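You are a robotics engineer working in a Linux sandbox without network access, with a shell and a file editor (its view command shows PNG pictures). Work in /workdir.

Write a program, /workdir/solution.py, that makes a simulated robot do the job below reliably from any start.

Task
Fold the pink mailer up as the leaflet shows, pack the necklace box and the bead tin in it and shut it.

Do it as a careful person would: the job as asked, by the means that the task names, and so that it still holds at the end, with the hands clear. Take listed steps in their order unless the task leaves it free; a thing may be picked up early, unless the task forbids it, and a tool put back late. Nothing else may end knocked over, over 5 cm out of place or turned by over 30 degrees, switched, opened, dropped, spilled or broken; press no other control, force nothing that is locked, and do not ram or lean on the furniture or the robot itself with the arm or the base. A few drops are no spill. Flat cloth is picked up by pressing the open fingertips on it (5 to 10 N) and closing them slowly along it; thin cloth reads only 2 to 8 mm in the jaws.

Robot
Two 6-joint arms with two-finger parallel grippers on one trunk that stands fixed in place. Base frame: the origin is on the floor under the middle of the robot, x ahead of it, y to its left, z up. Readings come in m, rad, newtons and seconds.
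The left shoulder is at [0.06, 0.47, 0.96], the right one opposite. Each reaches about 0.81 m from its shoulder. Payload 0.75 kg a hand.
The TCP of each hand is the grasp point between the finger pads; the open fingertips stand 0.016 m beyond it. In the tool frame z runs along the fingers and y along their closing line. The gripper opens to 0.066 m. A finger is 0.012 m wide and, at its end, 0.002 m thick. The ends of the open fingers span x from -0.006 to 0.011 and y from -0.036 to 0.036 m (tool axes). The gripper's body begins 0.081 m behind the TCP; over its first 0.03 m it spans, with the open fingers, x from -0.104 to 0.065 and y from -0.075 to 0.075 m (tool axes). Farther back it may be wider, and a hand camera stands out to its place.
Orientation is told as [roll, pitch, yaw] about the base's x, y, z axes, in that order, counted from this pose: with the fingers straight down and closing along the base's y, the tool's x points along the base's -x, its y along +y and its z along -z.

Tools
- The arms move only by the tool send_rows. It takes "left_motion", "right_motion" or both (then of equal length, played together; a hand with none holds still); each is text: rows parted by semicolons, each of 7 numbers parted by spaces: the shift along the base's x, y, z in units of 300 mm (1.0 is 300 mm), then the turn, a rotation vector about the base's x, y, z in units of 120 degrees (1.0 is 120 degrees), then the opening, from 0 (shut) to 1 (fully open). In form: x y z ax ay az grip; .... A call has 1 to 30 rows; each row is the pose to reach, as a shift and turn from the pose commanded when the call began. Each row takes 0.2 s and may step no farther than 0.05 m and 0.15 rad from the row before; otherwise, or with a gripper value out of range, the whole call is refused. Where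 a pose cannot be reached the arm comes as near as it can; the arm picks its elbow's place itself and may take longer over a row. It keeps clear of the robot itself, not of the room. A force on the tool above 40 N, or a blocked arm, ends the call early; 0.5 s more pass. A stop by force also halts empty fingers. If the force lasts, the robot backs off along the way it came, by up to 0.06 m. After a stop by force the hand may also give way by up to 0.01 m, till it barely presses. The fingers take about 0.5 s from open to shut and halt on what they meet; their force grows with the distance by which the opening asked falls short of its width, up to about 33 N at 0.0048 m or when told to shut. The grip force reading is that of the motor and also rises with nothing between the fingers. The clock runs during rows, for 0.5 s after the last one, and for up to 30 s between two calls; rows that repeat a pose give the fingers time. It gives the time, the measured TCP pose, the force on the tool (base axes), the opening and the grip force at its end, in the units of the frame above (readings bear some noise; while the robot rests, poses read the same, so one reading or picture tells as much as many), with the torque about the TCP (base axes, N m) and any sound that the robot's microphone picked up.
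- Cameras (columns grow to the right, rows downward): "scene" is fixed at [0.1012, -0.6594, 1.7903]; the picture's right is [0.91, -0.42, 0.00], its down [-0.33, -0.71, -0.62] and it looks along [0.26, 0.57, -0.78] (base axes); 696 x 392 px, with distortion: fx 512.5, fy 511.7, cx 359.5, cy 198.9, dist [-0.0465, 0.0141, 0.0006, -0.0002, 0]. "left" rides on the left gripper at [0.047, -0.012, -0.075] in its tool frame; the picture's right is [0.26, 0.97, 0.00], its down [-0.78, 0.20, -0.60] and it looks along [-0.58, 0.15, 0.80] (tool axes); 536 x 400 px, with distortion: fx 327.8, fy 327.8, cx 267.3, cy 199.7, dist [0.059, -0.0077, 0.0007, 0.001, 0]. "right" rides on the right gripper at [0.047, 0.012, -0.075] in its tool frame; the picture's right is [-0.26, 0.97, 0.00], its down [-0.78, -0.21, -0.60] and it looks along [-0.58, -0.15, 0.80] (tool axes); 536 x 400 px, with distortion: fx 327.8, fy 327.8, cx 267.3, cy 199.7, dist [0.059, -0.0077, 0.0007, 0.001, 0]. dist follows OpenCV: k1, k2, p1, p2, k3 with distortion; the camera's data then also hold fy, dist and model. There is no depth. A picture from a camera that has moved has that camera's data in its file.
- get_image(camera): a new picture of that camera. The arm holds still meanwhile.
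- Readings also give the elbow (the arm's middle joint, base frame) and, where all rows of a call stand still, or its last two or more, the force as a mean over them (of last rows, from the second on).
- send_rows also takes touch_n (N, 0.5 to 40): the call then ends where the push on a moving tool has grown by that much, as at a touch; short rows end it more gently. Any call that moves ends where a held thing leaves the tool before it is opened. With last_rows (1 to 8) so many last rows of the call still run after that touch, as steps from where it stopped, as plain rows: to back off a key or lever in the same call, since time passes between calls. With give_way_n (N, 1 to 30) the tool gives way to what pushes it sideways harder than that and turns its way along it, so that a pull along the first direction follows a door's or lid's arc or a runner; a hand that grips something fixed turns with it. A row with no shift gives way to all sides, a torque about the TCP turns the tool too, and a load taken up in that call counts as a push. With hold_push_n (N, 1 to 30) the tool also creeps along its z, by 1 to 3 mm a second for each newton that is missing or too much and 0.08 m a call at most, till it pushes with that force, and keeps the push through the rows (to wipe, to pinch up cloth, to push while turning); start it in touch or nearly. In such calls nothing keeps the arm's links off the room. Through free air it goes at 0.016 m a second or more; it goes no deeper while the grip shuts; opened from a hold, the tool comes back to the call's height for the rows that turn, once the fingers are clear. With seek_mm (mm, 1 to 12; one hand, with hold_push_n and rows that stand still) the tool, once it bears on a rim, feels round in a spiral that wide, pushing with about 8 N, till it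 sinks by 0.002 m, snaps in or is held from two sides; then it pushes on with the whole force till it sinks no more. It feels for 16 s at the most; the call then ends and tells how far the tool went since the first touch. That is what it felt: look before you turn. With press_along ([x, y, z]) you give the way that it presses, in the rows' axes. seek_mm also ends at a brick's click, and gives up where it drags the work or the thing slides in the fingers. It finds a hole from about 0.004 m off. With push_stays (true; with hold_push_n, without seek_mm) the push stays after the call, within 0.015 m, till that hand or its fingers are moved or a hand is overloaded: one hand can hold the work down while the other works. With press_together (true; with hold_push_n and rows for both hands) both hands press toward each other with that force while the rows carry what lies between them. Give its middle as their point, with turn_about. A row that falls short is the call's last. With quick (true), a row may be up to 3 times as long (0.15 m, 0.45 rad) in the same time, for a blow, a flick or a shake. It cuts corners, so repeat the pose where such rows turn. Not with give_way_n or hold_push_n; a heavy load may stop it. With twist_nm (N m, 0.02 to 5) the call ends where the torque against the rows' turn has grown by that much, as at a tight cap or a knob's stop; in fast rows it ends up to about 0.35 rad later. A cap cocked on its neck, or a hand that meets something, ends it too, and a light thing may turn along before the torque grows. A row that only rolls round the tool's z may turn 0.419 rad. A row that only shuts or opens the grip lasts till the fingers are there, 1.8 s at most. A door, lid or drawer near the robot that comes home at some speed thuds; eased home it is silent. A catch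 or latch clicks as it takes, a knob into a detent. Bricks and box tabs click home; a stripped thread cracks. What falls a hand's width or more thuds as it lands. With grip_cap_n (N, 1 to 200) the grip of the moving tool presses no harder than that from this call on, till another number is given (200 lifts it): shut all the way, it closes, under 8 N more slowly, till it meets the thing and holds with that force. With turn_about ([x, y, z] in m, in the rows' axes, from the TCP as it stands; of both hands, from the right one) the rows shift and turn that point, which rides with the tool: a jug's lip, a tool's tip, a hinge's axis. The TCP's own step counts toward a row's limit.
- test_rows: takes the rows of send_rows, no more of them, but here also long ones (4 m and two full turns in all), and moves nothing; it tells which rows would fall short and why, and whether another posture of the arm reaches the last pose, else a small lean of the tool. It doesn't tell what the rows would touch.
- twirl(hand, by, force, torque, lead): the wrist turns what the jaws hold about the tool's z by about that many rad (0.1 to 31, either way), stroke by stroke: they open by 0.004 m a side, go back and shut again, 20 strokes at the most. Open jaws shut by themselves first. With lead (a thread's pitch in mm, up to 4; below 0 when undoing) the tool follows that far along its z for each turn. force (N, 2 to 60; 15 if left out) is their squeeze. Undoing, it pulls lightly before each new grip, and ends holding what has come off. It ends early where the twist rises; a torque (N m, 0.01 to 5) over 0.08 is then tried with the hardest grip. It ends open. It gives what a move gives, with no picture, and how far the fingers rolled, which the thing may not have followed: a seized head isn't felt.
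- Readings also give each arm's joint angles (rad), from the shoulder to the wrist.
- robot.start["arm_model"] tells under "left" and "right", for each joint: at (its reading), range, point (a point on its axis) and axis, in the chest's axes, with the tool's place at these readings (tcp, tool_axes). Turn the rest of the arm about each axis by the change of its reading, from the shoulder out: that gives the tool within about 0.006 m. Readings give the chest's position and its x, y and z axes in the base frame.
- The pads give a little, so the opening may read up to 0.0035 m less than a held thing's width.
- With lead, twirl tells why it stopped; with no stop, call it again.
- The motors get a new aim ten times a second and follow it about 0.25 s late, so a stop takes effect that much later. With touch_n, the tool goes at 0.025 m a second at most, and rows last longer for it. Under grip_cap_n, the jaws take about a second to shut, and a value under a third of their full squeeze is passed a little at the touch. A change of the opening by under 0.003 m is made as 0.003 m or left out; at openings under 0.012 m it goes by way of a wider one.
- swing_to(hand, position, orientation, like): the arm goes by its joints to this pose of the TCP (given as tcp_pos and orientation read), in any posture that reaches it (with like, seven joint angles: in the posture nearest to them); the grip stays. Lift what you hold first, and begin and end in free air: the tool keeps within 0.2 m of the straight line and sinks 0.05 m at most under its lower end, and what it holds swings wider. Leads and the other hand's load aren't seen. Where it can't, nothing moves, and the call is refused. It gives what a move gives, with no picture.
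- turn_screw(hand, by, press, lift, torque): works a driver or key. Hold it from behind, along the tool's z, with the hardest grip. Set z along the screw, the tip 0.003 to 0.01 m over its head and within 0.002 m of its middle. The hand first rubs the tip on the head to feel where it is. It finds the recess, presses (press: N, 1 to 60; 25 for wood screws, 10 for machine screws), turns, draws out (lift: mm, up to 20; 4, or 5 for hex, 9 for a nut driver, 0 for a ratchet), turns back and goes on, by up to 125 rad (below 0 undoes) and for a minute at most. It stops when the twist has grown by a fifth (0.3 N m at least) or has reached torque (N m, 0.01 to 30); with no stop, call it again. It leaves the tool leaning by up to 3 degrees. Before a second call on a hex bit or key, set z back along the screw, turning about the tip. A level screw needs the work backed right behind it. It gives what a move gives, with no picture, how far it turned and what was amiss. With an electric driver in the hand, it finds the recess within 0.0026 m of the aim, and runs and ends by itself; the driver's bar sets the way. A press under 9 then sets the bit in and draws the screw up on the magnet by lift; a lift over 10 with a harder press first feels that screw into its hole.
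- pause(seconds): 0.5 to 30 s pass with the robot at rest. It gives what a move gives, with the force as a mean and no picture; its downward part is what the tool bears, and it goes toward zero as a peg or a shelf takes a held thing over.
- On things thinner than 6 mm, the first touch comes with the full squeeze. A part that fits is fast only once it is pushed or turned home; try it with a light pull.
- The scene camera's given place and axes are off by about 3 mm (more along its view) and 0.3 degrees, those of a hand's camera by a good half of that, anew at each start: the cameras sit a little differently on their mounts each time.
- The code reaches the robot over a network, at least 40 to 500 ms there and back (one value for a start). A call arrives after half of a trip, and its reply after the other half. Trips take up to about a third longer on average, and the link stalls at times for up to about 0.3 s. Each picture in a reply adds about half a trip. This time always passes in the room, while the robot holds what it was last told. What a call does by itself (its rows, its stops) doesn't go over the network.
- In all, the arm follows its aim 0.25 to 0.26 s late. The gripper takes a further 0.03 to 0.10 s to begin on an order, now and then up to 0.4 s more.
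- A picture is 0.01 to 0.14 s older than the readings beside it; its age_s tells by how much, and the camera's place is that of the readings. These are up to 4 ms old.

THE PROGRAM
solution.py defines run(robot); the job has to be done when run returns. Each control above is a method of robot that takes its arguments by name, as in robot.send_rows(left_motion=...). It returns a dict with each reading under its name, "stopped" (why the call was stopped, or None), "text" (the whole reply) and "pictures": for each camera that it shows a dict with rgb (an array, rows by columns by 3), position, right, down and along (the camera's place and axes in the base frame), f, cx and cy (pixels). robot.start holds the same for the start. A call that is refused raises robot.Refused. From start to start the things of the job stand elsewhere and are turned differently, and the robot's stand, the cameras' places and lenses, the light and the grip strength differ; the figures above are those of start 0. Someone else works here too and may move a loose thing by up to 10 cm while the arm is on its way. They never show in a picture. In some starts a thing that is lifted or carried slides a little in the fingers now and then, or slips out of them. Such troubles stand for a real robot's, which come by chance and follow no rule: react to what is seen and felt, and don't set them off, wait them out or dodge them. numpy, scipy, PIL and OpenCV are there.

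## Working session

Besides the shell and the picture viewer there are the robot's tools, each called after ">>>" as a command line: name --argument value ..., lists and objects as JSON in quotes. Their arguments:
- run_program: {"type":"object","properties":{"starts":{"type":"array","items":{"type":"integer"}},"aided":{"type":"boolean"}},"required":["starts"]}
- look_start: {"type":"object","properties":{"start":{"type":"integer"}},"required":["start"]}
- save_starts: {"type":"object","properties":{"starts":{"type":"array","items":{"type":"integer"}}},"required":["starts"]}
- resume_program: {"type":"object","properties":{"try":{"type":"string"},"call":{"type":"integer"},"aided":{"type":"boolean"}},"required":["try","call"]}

Start 0 reads:
time: 0.0
left_tcp_pos: [0.4217, 0.2715, 0.9708]
left_orientation: [0.009, 0.017, -0.002]
left_wrist_force: [0.2, -0.5, -0.7]
left_ft_torque: [0.04, 0.0, 0.0]
left_finger_gap: 0.0661
left_gripper_force: 0.1
left_joint angles: [0.501, 0.223, 0.0, 1.58, 0.0, 1.36, 0.497]
left_elbow: [0.169, 0.4101, 1.239]
right_tcp_pos: [0.3453, -0.6946, 1.046]
right_orientation: [0.017, 0.022, -0.004]
right_wrist_force: [-0.2, 0.3, -0.1]
right_ft_torque: [0.02, 0.05, 0.01]
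right_finger_gap: 0.0661
right_gripper_force: 0.0
right_joint angles: [-0.667, 0.031, 0.0, 1.581, 0.0, 1.559, -0.663]
right_elbow: [0.1137, -0.5129, 1.258]
chest position: [-0.0001, 0.0001, 0.9601]
chest axes: [[1.0, 0.0, 0.0], [0.0, 1.0, 0.0], [0.0, 0.0, 1.0]]
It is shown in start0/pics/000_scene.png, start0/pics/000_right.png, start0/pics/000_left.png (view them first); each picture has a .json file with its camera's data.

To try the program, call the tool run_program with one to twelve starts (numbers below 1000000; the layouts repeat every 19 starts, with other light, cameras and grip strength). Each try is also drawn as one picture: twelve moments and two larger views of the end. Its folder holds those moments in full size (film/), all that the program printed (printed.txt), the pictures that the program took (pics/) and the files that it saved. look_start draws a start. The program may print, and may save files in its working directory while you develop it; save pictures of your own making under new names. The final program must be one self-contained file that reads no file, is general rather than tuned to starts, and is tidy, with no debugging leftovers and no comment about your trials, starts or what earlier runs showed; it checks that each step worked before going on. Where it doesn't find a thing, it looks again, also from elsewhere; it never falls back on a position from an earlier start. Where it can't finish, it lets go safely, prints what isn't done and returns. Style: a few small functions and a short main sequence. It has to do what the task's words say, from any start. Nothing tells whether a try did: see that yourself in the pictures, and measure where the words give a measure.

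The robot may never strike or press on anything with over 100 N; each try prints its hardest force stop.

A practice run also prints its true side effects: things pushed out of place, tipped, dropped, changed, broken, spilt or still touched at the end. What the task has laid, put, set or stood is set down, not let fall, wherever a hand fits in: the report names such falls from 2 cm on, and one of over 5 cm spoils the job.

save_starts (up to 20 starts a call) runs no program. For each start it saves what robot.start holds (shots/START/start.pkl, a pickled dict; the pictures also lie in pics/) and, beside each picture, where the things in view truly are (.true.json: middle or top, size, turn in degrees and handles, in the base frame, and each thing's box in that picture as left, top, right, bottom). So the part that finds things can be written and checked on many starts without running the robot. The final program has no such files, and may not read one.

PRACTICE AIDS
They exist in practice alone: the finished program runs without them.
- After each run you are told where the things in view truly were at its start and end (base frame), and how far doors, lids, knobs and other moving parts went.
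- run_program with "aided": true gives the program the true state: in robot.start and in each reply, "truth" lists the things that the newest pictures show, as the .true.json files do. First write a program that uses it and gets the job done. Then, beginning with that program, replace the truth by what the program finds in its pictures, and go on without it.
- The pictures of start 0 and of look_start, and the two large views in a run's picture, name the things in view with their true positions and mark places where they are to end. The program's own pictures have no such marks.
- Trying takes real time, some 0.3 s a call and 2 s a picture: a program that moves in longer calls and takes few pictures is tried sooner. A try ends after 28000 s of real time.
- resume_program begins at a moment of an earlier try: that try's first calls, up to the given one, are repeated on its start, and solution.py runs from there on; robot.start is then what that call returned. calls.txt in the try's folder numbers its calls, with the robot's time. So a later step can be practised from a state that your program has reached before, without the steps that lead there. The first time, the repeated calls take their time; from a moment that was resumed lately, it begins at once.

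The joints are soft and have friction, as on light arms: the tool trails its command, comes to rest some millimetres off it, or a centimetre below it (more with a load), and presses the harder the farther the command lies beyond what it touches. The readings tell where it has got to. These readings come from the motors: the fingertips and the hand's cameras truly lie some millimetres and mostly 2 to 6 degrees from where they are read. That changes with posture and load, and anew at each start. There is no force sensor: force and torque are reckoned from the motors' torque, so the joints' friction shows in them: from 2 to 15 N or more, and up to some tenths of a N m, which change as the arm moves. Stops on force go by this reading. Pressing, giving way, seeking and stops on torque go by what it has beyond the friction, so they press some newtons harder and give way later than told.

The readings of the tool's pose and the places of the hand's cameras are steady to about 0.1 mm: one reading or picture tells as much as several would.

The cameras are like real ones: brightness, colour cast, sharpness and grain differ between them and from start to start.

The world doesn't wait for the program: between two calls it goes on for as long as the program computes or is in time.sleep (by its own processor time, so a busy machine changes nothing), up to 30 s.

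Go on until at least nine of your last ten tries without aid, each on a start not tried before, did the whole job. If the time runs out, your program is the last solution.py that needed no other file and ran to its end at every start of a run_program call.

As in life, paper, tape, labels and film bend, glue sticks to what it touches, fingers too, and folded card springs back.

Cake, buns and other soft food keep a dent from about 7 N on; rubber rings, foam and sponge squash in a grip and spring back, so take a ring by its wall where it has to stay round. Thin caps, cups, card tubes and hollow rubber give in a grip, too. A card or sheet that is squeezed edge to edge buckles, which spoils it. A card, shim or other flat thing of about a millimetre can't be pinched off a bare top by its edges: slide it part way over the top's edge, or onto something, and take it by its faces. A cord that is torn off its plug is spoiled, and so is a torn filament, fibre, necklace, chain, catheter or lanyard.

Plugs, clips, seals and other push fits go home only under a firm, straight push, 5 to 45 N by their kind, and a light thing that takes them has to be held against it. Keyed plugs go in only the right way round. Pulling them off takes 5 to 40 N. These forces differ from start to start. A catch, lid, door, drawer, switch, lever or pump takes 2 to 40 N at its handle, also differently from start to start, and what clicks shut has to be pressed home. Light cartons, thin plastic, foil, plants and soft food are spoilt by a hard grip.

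```bash
cd /workdir; ls -laR . | head -50; cat start0/pics/*.json; nproc; free -g; python3 -V
```

```text
.:
total 16
drwxr-xr-x  4 agent agent 4096 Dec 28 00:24 .
drwxr-xr-x 22 root  root  4096 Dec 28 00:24 ..
drwxr-xr-x  2 agent agent 4096 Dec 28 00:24 pics
drwxr-xr-x  3 agent agent 4096 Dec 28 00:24 start0

./pics:
total 8
drwxr-xr-x 2 agent agent 4096 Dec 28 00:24 .
drwxr-xr-x 4 agent agent 4096 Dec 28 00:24 ..

./start0:
total 12
drwxr-xr-x 3 agent agent 4096 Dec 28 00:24 .
drwxr-xr-x 4 agent agent 4096 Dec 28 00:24 ..
drwxr-xr-x 2 agent agent 4096 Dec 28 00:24 pics

./start0/pics:
total 968
drwxr-xr-x 2 agent agent   4096 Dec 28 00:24 .
drwxr-xr-x 3 agent agent   4096 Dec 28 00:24 ..
-rw-r--r-- 1 agent agent    274 Jan  1  1970 000_left.json
-rw-r--r-- 1 agent agent 271643 Jan  1  1970 000_left.png
-rw-r--r-- 1 agent agent    276 Jan  1  1970 000_right.json
-rw-r--r-- 1 agent agent 222797 Jan  1  1970 000_right.png
-rw-r--r-- 1 agent agent    277 Jan  1  1970 000_scene.json
-rw-r--r-- 1 agent agent 469136 Jan  1  1970 000_scene.png
{"position": [0.3756, 0.2579, 1.0477], "right": [-0.2535, 0.9673, 0.0122], "down": [0.7861, 0.1986, 0.5854], "along": [0.5637, 0.1581, -0.8107], "f": 327.8, "cx": 267.3, "cy": 199.7, "fy": 327.8, "dist": [0.059, -0.0077, 0.0007, 0.001, 0], "model": "radial", "age_s": 0.025}{"position": [0.2988, -0.6836, 1.1233], "right": [0.2591, 0.9658, 0.0098], "down": [0.7877, -0.2173, 0.5765], "along": [0.5588, -0.1416, -0.8171], "f": 327.8, "cx": 267.3, "cy": 199.7, "fy": 327.8, "dist": [0.059, -0.0077, 0.0007, 0.001, 0], "model": "radial", "age_s": 0.044}{"position": [0.1012, -0.6594, 1.7903], "right": [0.909, -0.4168, 0.0], "down": [-0.3262, -0.7114, -0.6225], "along": [0.2595, 0.5658, -0.7826], "f": 512.5, "cx": 359.5, "cy": 198.9, "fy": 511.7,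 "dist": [-0.0465, 0.0141, 0.0006, -0.0002, 0], "model": "radial", "age_s": 0.029}2
               total        used        free      shared  buff/cache   available
Mem:               3           0           3           0           0           3
Swap:              0           0           0
Python 3.13.15
```

View /workdir/start0/pics/000_scene.png

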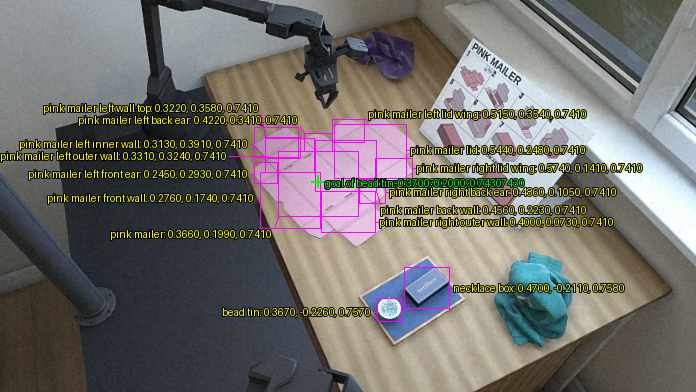

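View /workdir/start0/pics/000_right.png

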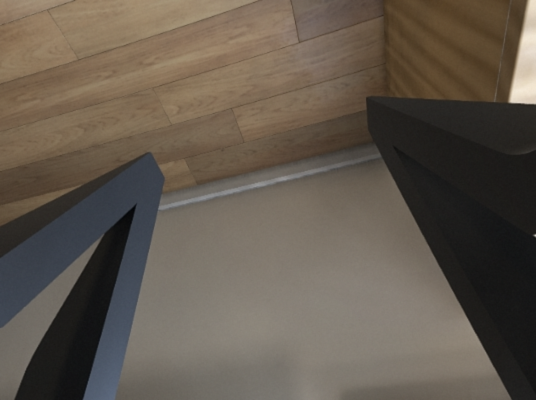

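View /workdir/start0/pics/000_left.png

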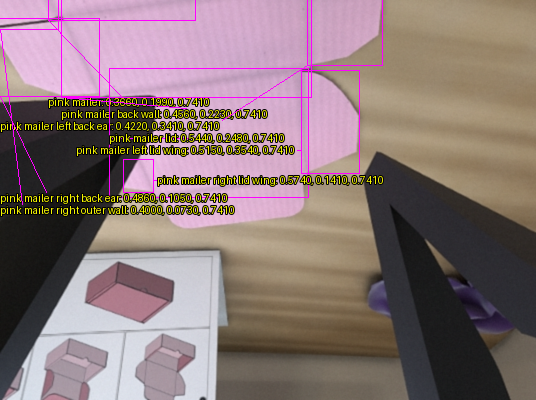

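>>> save_starts --starts '[0,1,2,3,4,5,6,7,8,9,10,11,12,13,14,15,16,17,18]'

```text
shots/0: start.pkl, pics/000_scene.true.json, pics/000_right.true.json, pics/000_left.true.json
shots/1: start.pkl, pics/000_scene.true.json, pics/000_right.true.json, pics/000_left.true.json
shots/2: start.pkl, pics/000_scene.true.json, pics/000_right.true.json, pics/000_left.true.json
shots/3: start.pkl, pics/000_scene.true.json, pics/000_right.true.json, pics/000_left.true.json
shots/4: start.pkl, pics/000_scene.true.json, pics/000_right.true.json, pics/000_left.true.json
shots/5: start.pkl, pics/000_scene.true.json, pics/000_right.true.json, pics/000_left.true.json
shots/6: start.pkl, pics/000_scene.true.json, pics/000_right.true.json, pics/000_left.true.json
shots/7: start.pkl, pics/000_scene.true.json, pics/000_right.true.json, pics/000_left.true.json
shots/8: start.pkl, pics/000_scene.true.json, pics/000_right.true.json, pics/000_left.true.json
shots/9: start.pkl, pics/000_scene.true.json, pics/000_right.true.json, pics/000_left.true.json
shots/10: start.pkl, pics/000_scene.true.json, pics/000_right.true.json, pics/000_left.true.json
shots/11: start.pkl, pics/000_scene.true.json, pics/000_right.true.json, pics/000_left.true.json
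shots/12: start.pkl, pics/000_scene.true.json, pics/000_right.true.json, pics/000_left.true.json
shots/13: start.pkl, pics/000_scene.true.json, pics/000_right.true.json, pics/000_left.true.json
shots/14: start.pkl, pics/000_scene.true.json, pics/000_right.true.json, pics/000_left.true.json
shots/15: start.pkl, pics/000_scene.true.json, pics/000_right.true.json, pics/000_left.true.json
shots/16: start.pkl, pics/000_scene.true.json, pics/000_right.true.json, pics/000_left.true.json
shots/17: start.pkl, pics/000_scene.true.json, pics/000_right.true.json, pics/000_left.true.json
shots/18: start.pkl, pics/000_scene.true.json, pics/000_right.true.json, pics/000_left.true.json
```

```bash
cd /workdir; ls shots/0 shots/0/pics; cat shots/0/pics/000_scene.true.json; echo; python3 -c "
import pickle
d=pickle.load(open('shots/0/start.pkl','rb'))
for k,v in d.items():
    if k=='pictures':
        for c,p in v.items(): print(c,{a:(b if a!='rgb' else b.shape) for a,b in p.items()})
    else: print(k,':',v)
"; pip list 2>/dev/null
```

```text
shots/0:
pics
start.pkl

shots/0/pics:
000_left.json
000_left.png
000_left.true.json
000_right.json
000_right.png
000_right.true.json
000_scene.json
000_scene.png
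000_scene.true.json
{"time_s": 0.0, "things": [{"name": "pink mailer", "centre": [0.366, 0.199, 0.741], "size": [0.196, 0.123, 0.003], "yaw": -75.0, "tilt": 0, "foot_top_z": [0.74, 0.743], "box": [278, 151, 358, 216]}, {"name": "necklace box", "centre": [0.47, -0.211, 0.758], "size": [0.05, 0.095, 0.02], "yaw": -78.0, "tilt": 0, "foot_top_z": [0.748, 0.768], "box": [404, 267, 449, 308]}, {"name": "pink mailer inside", "top": [0.37, 0.2, 0.743], "size": [0.152, 0.096], "yaw": -75.0}, {"name": "bead tin", "centre": [0.367, -0.226, 0.757], "size": [0.052, 0.052, 0.018], "yaw": 98.0, "tilt": 0, "foot_top_z": [0.748, 0.766], "box": [377, 298, 401, 321]}, {"name": "pink mailer back wall", "centre": [0.456, 0.223, 0.741], "moves": "turns", "axis": [0.26, -0.96, 0.0], "pivot": [0.425, 0.215, 0.741], "now": -0.0, "shut_open": [90.0, 0.0], "box": [315, 140, 376, 191]}, {"name": "pink mailer left back ear", "centre": [0.422, 0.341, 0.741], "handles": [[0.412, 0.361, 0.741]], "moves": "turns", "axis": [0.96, 0.26, 0.0], "pivot": [0.431, 0.315, 0.741], "now": 0.0, "shut_open": [90.0, 0.0], "box": [304, 133, 332, 151]}, {"name": "pink mailer left outer wall", "centre": [0.331, 0.324, 0.741], "moves": "turns", "axis": [0.96, 0.26, 0.0], "pivot": [0.34, 0.294, 0.741], "now": 0.0, "shut_open": [90.0, 0.0], "box": [265, 138, 314, 172]}, {"name": "pink mailer lid", "centre": [0.544, 0.248, 0.741], "moves": "turns", "axis": [0.26, -0.96, 0.0], "pivot": [0.486, 0.232, 0.741], "now": -0.0, "shut_open": [90.0, 0.0], "box": [334, 124, 406, 178]}, {"name": "pink mailer left lid wing", "centre": [0.515, 0.354, 0.741], "handles": [[0.522, 0.379, 0.741]], "moves": "turns", "axis": [0.96, 0.26, 0.0], "pivot": [0.519, 0.331, 0.741], "now": 0.0, "shut_open": [90.0, 0.0], "box": [332, 119, 364, 142]},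 {"name": "pink mailer left wall top", "centre": [0.322, 0.358, 0.741], "moves": "turns", "axis": [0.96, 0.26, 0.0], "pivot": [0.323, 0.354, 0.741], "now": 0.0, "shut_open": [90.0, 0.0], "box": [265, 137, 300, 158]}, {"name": "pink mailer left inner wall", "centre": [0.313, 0.391, 0.741], "handles": [[0.307, 0.413, 0.741]], "moves": "turns", "axis": [0.96, 0.26, 0.0], "pivot": [0.321, 0.361, 0.741], "now": 0.0, "shut_open": [90.0, 0.0], "box": [254, 127, 298, 157]}, {"name": "pink mailer front wall", "centre": [0.276, 0.174, 0.741], "moves": "turns", "axis": [-0.26, 0.96, 0.0], "pivot": [0.306, 0.183, 0.741], "now": 0.0, "shut_open": [90.0, 0.0], "box": [260, 172, 320, 228]}, {"name": "pink mailer right back ear", "centre": [0.486, 0.105, 0.741], "handles": [[0.488, 0.083, 0.741]], "moves": "turns", "axis": [-0.96, -0.26, 0.0], "pivot": [0.481, 0.132, 0.741], "now": 0.0, "shut_open": [90.0, 0.0], "box": [359, 179, 385, 203]}, {"name": "pink mailer left front ear", "centre": [0.245, 0.293, 0.741], "handles": [[0.243, 0.315, 0.741]], "moves": "turns", "axis": [0.96, 0.26, 0.0], "pivot": [0.25, 0.266, 0.741], "now": -0.0, "shut_open": [90.0, 0.0], "box": [254, 162, 277, 183]}, {"name": "pink mailer right outer wall", "centre": [0.4, 0.073, 0.741], "moves": "turns", "axis": [-0.96, -0.26, 0.0], "pivot": [0.392, 0.104, 0.741], "now": 0.0, "shut_open": [90.0, 0.0], "box": [321, 191, 375, 232]}, {"name": "pink mailer right lid wing", "centre": [0.574, 0.141, 0.741], "handles": [[0.592, 0.123, 0.741]], "moves": "turns", "axis": [-0.96, -0.26, 0.0], "pivot": [0.565, 0.163, 0.741], "now": 0.0, "shut_open": [90.0, 0.0], "box": [375, 158, 412, 181]}]}
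stopped : None
text : time: 0.0
left_tcp_pos: [0.4217, 0.2715, 0.9708]
left_orientation: [0.009, 0.017, -0.002]
left_wrist_force: [0.2, -0.5, -0.7]
left_ft_torque: [0.04, 0.0, 0.0]
left_finger_gap: 0.0661
left_gripper_force: 0.1
left_joint angles: [0.501, 0.223, 0.0, 1.58, 0.0, 1.36, 0.497]
left_elbow: [0.169, 0.4101, 1.239]
right_tcp_pos: [0.3453, -0.6946, 1.046]
right_orientation: [0.017, 0.022, -0.004]
right_wrist_force: [-0.2, 0.3, -0.1]
right_ft_torque: [0.02, 0.05, 0.01]
right_finger_gap: 0.0661
right_gripper_force: 0.0
right_joint angles: [-0.667, 0.031, 0.0, 1.581, 0.0, 1.559, -0.663]
right_elbow: [0.1137, -0.5129, 1.258]
chest position: [-0.0001, 0.0001, 0.9601]
chest axes: [[1.0, 0.0, 0.0], [0.0, 1.0, 0.0], [0.0, 0.0, 1.0]]
time : 0.0
left_tcp_pos : [0.4217, 0.2715, 0.9708]
left_orientation : [0.009, 0.017, -0.002]
left_wrist_force : [0.2, -0.5, -0.7]
left_ft_torque : [0.04, 0.0, 0.0]
left_finger_gap : 0.0661
left_gripper_force : 0.1
left_joint angles : [0.501, 0.223, 0.0, 1.58, 0.0, 1.36, 0.497]
left_elbow : [0.169, 0.4101, 1.239]
right_tcp_pos : [0.3453, -0.6946, 1.046]
right_orientation : [0.017, 0.022, -0.004]
right_wrist_force : [-0.2, 0.3, -0.1]
right_ft_torque : [0.02, 0.05, 0.01]
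right_finger_gap : 0.0661
right_gripper_force : 0.0
right_joint angles : [-0.667, 0.031, 0.0, 1.581, 0.0, 1.559, -0.663]
right_elbow : [0.1137, -0.5129, 1.258]
chest position : [-0.0001, 0.0001, 0.9601]
chest axes : [[1.0, 0.0, 0.0], [0.0, 1.0, 0.0], [0.0, 0.0, 1.0]]
scene {'position': array([ 0.1012, -0.6594,  1.7903]), 'right': array([ 0.909 , -0.4168,  0.    ]), 'down': array([-0.3262, -0.7114, -0.6225]), 'along': array([ 0.2595,  0.5658, -0.7826]), 'f': 512.5, 'cx': 359.5, 'cy': 198.9, 'fy': 511.7, 'dist': array([-0.0465,  0.0141,  0.0006, -0.0002,  0.    ]), 'model': 'radial', 'age_s': 0.029, 'rgb': (392, 696, 3)}
right {'position': array([ 0.2988, -0.6836,  1.1233]), 'right': array([0.2591, 0.9658, 0.0098]), 'down': array([ 0.7877, -0.2173,  0.5765]), 'along': array([ 0.5588, -0.1416, -0.8171]), 'f': 327.8, 'cx': 267.3, 'cy': 199.7, 'fy': 327.8, 'dist': array([ 0.059 , -0.0077,  0.0007,  0.001 ,  0.    ]), 'model': 'radial', 'age_s': 0.044, 'rgb': (400, 536, 3)}
left {'position': array([0.3756, 0.2579, 1.0477]), 'right': array([-0.2535,  0.9673,  0.0122]), 'down': array([0.7861, 0.1986, 0.5854]), 'along': array([ 0.5637,  0.1581, -0.8107]), 'f': 327.8, 'cx': 267.3, 'cy': 199.7, 'fy': 327.8, 'dist': array([ 0.059 , -0.0077,  0.0007,  0.001 ,  0.    ]), 'model': 'radial', 'age_s': 0.025, 'rgb': (400, 536, 3)}
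arm_model : {'left': {'at': [0.50143, 0.22323, 0.0, 1.57952, 0.00052, 1.35891, 0.49794], 'range': [[-3.05433, 3.05433], [-1.81514, 1.22173], [0.0, 0.0], [0.03491, 3.10669], [-3.05433, 3.05433], [-1.8326, 2.19911], [-3.05433, 3.05433]], 'point': [[0.06, 0.47, -0.0481], [0.06, 0.47, 0.0], [0.06, 0.47, 0.0], [0.1692, 0.4102, 0.2794], [0.3398, 0.3166, 0.2334], [0.4252, 0.2698, 0.2104], [0.4233, 0.2708, 0.1057]], 'axis': [[0.0, 0.0, -1.0], [0.4808, 0.8769, 0.0], [0.0, 0.0, 0.0], [0.4808, 0.8769, 0.0], [-0.8534, 0.4679, 0.2299], [0.4806, 0.8769, -0.0005], [0.0179, -0.0092, 0.9998]], 'slides': [False, False, False, False, False, False, False], 'tcp': [0.4217, 0.2716, 0.0107], 'tool_axes': [[-0.9999, 0.0026, 0.0171], [0.0027, 1.0, 0.0092], [-0.0171, 0.0092, -0.9998]]}, 'right': {'at': [-0.66672, 0.03107, 0.0, 1.58092, -0.0007, 1.55823, -0.66375], 'range': [[-3.05433, 3.05433], [-1.81514, 1.22173], [0.0, 0.0], [0.03491, 3.10669], [-3.05433, 3.05433], [-1.8326, 2.19911], [-3.05433, 3.05433]], 'point': [[0.06, -0.47, -0.048], [0.06, -0.47, 0.0], [0.06, -0.47, 0.0], [0.1141, -0.5126, 0.298], [0.2711, -0.6362, 0.2898], [0.3496, -0.6979, 0.2857], [0.3472, -0.6962, 0.181]], 'axis': [[0.0, 0.0, 1.0], [0.6185, 0.7858, 0.0], [0.0, 0.0, 0.0], [0.6185, 0.7858, 0.0], [0.7852, -0.6179, -0.0412], [0.6184, 0.7858, -0.0006], [-0.0228, 0.0171, -0.9996]], 'slides': [False, False, False, False, False, False, False], 'tcp': [0.3452, -0.6945, 0.086], 'tool_axes': [[-0.9998, 0.0037, 0.0221], [0.004, 0.9998, 0.017], [-0.022, 0.0171, -0.9996]]}}
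```

View /workdir/shots/0/pics/000_scene.png

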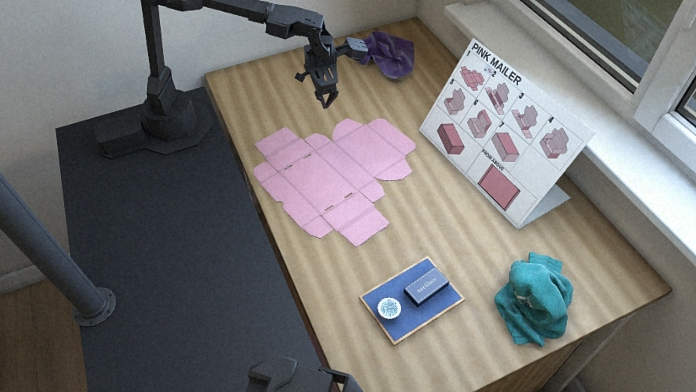

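```bash
cd /workdir; mkdir -p v; cat > mont.py <<'E'
import sys,cv2,numpy as np
def mont(ims,cols,out,scale=1,labels=None):
    ims=[cv2.imread(i) if isinstance(i,str) else i for i in ims]
    h=max(i.shape[0] for i in ims);w=max(i.shape[1] for i in ims)
    rows=(len(ims)+cols-1)//cols
    M=np.zeros((rows*h,cols*w,3),np.uint8)
    for k,i in enumerate(ims):
        i=i.copy()
        if labels: cv2.putText(i,str(labels[k]),(5,20),0,0.6,(0,255,255),2)
        M[k//cols*h:k//cols*h+i.shape[0],k%cols*w:k%cols*w+i.shape[1]]=i
    if scale!=1: M=cv2.resize(M,None,fx=scale,fy=scale,interpolation=cv2.INTER_AREA if scale<1 else cv2.INTER_CUBIC)
    cv2.imwrite(out,M)
if __name__=='__main__':
    mont(sys.argv[4:],int(sys.argv[2]),sys.argv[1],float(sys.argv[3]),[s.split('/')[-1] for s in sys.argv[4:]])
E
python3 -c "
from mont import *
mont([f'shots/{i}/pics/000_scene.png' for i in range(1,10)],3,'v/a.png',1,list(range(1,10)))
mont([f'shots/{i}/pics/000_scene.png' for i in range(10,19)],3,'v/b.png',1,list(range(10,19)))
im=cv2.imread('shots/0/pics/000_scene.png')
cv2.imwrite('v/c.png',cv2.resize(im[20:260,240:620],None,fx=4,fy=4,interpolation=cv2.INTER_CUBIC))
"
python3 -c "
import json
for i in range(19):
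    t=json.load(open(f'shots/{i}/pics/000_scene.true.json'))['things']
    print(i,[(x['name'],x.get('centre'),x.get('size'),x.get('yaw')) for x in t if x['name'] in('pink mailer','necklace box','bead tin')], [x['size'] for x in t if 'inside' in x['name']],set(x['name'] for x in t if not x['name'].startswith('pink')))
"
```

```text
0 [('pink mailer', [0.366, 0.199, 0.741], [0.196, 0.123, 0.003], -75.0), ('necklace box', [0.47, -0.211, 0.758], [0.05, 0.095, 0.02], -78.0), ('bead tin', [0.367, -0.226, 0.757], [0.052, 0.052, 0.018], 98.0)] [[0.152, 0.096]] {'bead tin', 'necklace box'}
1 [('pink mailer', [0.449, 0.229, 0.741], [0.196, 0.123, 0.003], -57.0), ('necklace box', [0.509, -0.102, 0.758], [0.05, 0.095, 0.02], -93.0), ('bead tin', [0.406, -0.091, 0.757], [0.052, 0.052, 0.018], 83.0)] [[0.152, 0.096]] {'bead tin', 'blue bead board', 'necklace box'}
2 [('pink mailer', [0.378, 0.106, 0.741], [0.196, 0.123, 0.003], -67.0), ('necklace box', [0.356, -0.25, 0.758], [0.05, 0.095, 0.02], -136.0), ('bead tin', [0.289, -0.171, 0.757], [0.052, 0.052, 0.018], 40.0)] [[0.152, 0.096]] {'bead tin', 'blue bead board', 'necklace box'}
3 [('pink mailer', [0.347, 0.247, 0.741], [0.196, 0.123, 0.003], -63.0), ('necklace box', [0.288, -0.218, 0.758], [0.05, 0.095, 0.02], 179.0), ('bead tin', [0.296, -0.114, 0.757], [0.052, 0.052, 0.018], -5.0)] [[0.152, 0.096]] {'bead tin', 'blue bead board', 'necklace box'}
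4 [('pink mailer', [0.329, 0.156, 0.741], [0.196, 0.123, 0.003], -69.0), ('necklace box', [0.384, -0.235, 0.758], [0.05, 0.095, 0.02], -36.0), ('bead tin', [0.317, -0.315, 0.757], [0.052, 0.052, 0.018], 140.0)] [[0.152, 0.096]] {'bead tin', 'blue bead board', 'necklace box'}
5 [('pink mailer', [0.392, 0.225, 0.741], [0.196, 0.123, 0.003], -60.0), ('necklace box', [0.436, -0.261, 0.758], [0.05, 0.095, 0.02], -157.0), ('bead tin', [0.401, -0.162, 0.757], [0.052, 0.052, 0.018], 19.0)] [[0.152, 0.096]] {'bead tin', 'blue bead board', 'necklace box'}
6 [('pink mailer', [0.372, 0.179, 0.741], [0.196, 0.123, 0.003], -81.0), ('necklace box', [0.436, -0.223, 0.758], [0.05, 0.095, 0.02], 153.0), ('bead tin', [0.489, -0.134, 0.757], [0.052, 0.052, 0.018], -31.0)] [[0.152, 0.096]] {'bead tin', 'necklace box'}
7 [('pink mailer', [0.361, 0.23, 0.741], [0.196, 0.123, 0.003], -62.0), ('necklace box', [0.309, -0.244, 0.758], [0.05, 0.095, 0.02], 180.0), ('bead tin', [0.317, -0.14, 0.757], [0.052, 0.052, 0.018], -4.0)] [[0.152, 0.096]] {'bead tin', 'blue bead board', 'necklace box'}
8 [('pink mailer', [0.336, 0.216, 0.741], [0.196, 0.123, 0.003], -98.0), ('necklace box', [0.394, -0.185, 0.758], [0.05, 0.095, 0.02], -18.0), ('bead tin', [0.355, -0.282, 0.757], [0.052, 0.052, 0.018], 158.0)] [[0.152, 0.096]] {'bead tin', 'blue bead board', 'necklace box'}
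9 [('pink mailer', [0.315, 0.224, 0.741], [0.196, 0.123, 0.003], -67.0), ('necklace box', [0.333, -0.182, 0.758], [0.05, 0.095, 0.02], 12.0), ('bead tin', [0.348, -0.285, 0.757], [0.052, 0.052, 0.018], -172.0)] [[0.152, 0.096]] {'bead tin', 'blue bead board', 'necklace box'}
10 [('pink mailer', [0.315, 0.112, 0.741], [0.196, 0.123, 0.003], -89.0), ('necklace box', [0.33, -0.316, 0.758], [0.05, 0.095, 0.02], 129.0), ('bead tin', [0.415, -0.257, 0.757], [0.052, 0.052, 0.018], -55.0)] [[0.152, 0.096]] {'bead tin', 'blue bead board', 'necklace box'}
11 [('pink mailer', [0.421, 0.281, 0.741], [0.196, 0.123, 0.003], -87.0), ('necklace box', [0.316, -0.211, 0.758], [0.05, 0.095, 0.02], 169.0), ('bead tin', [0.343, -0.11, 0.757], [0.052, 0.052, 0.018], -15.0)] [[0.152, 0.096]] {'bead tin', 'blue bead board', 'necklace box'}
12 [('pink mailer', [0.364, 0.176, 0.741], [0.196, 0.123, 0.003], -63.0), ('necklace box', [0.347, -0.132, 0.758], [0.05, 0.095, 0.02], -18.0), ('bead tin', [0.307, -0.228, 0.757], [0.052, 0.052, 0.018], 158.0)] [[0.152, 0.096]] {'bead tin', 'blue bead board', 'necklace box'}
13 [('pink mailer', [0.346, 0.279, 0.741], [0.196, 0.123, 0.003], -72.0), ('necklace box', [0.443, -0.03, 0.758], [0.05, 0.095, 0.02], -57.0), ('bead tin', [0.352, -0.08, 0.757], [0.052, 0.052, 0.018], 119.0)] [[0.152, 0.096]] {'bead tin', 'necklace box'}
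14 [('pink mailer', [0.342, 0.22, 0.741], [0.196, 0.123, 0.003], -84.0), ('necklace box', [0.402, -0.172, 0.758], [0.05, 0.095, 0.02], 28.0), ('bead tin', [0.445, -0.267, 0.757], [0.052, 0.052, 0.018], -156.0)] [[0.152, 0.096]] {'bead tin', 'blue bead board', 'necklace box'}
15 [('pink mailer', [0.445, 0.271, 0.741], [0.196, 0.123, 0.003], -69.0), ('necklace box', [0.559, -0.135, 0.758], [0.05, 0.095, 0.02], -74.0), ('bead tin', [0.457, -0.157, 0.757], [0.052, 0.052, 0.018], 102.0)] [[0.152, 0.096]] {'bead tin', 'necklace box'}
16 [('pink mailer', [0.334, 0.113, 0.741], [0.196, 0.123, 0.003], -93.0), ('necklace box', [0.4, -0.348, 0.758], [0.05, 0.095, 0.02], -141.0), ('bead tin', [0.341, -0.262, 0.757], [0.052, 0.052, 0.018], 35.0)] [[0.152, 0.096]] {'bead tin', 'necklace box'}
17 [('pink mailer', [0.361, 0.235, 0.741], [0.196, 0.123, 0.003], -94.0), ('necklace box', [0.425, -0.119, 0.758], [0.05, 0.095, 0.02], -70.0), ('bead tin', [0.325, -0.148, 0.757], [0.052, 0.052, 0.018], 106.0)] [[0.152, 0.096]] {'bead tin', 'blue bead board', 'necklace box'}
18 [('pink mailer', [0.323, 0.196, 0.741], [0.196, 0.123, 0.003], -70.0), ('necklace box', [0.39, -0.205, 0.758], [0.05, 0.095, 0.02], -62.0), ('bead tin', [0.295, -0.248, 0.757], [0.052, 0.052, 0.018], 114.0)] [[0.152, 0.096]] {'bead tin', 'blue bead board', 'necklace box'}
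```

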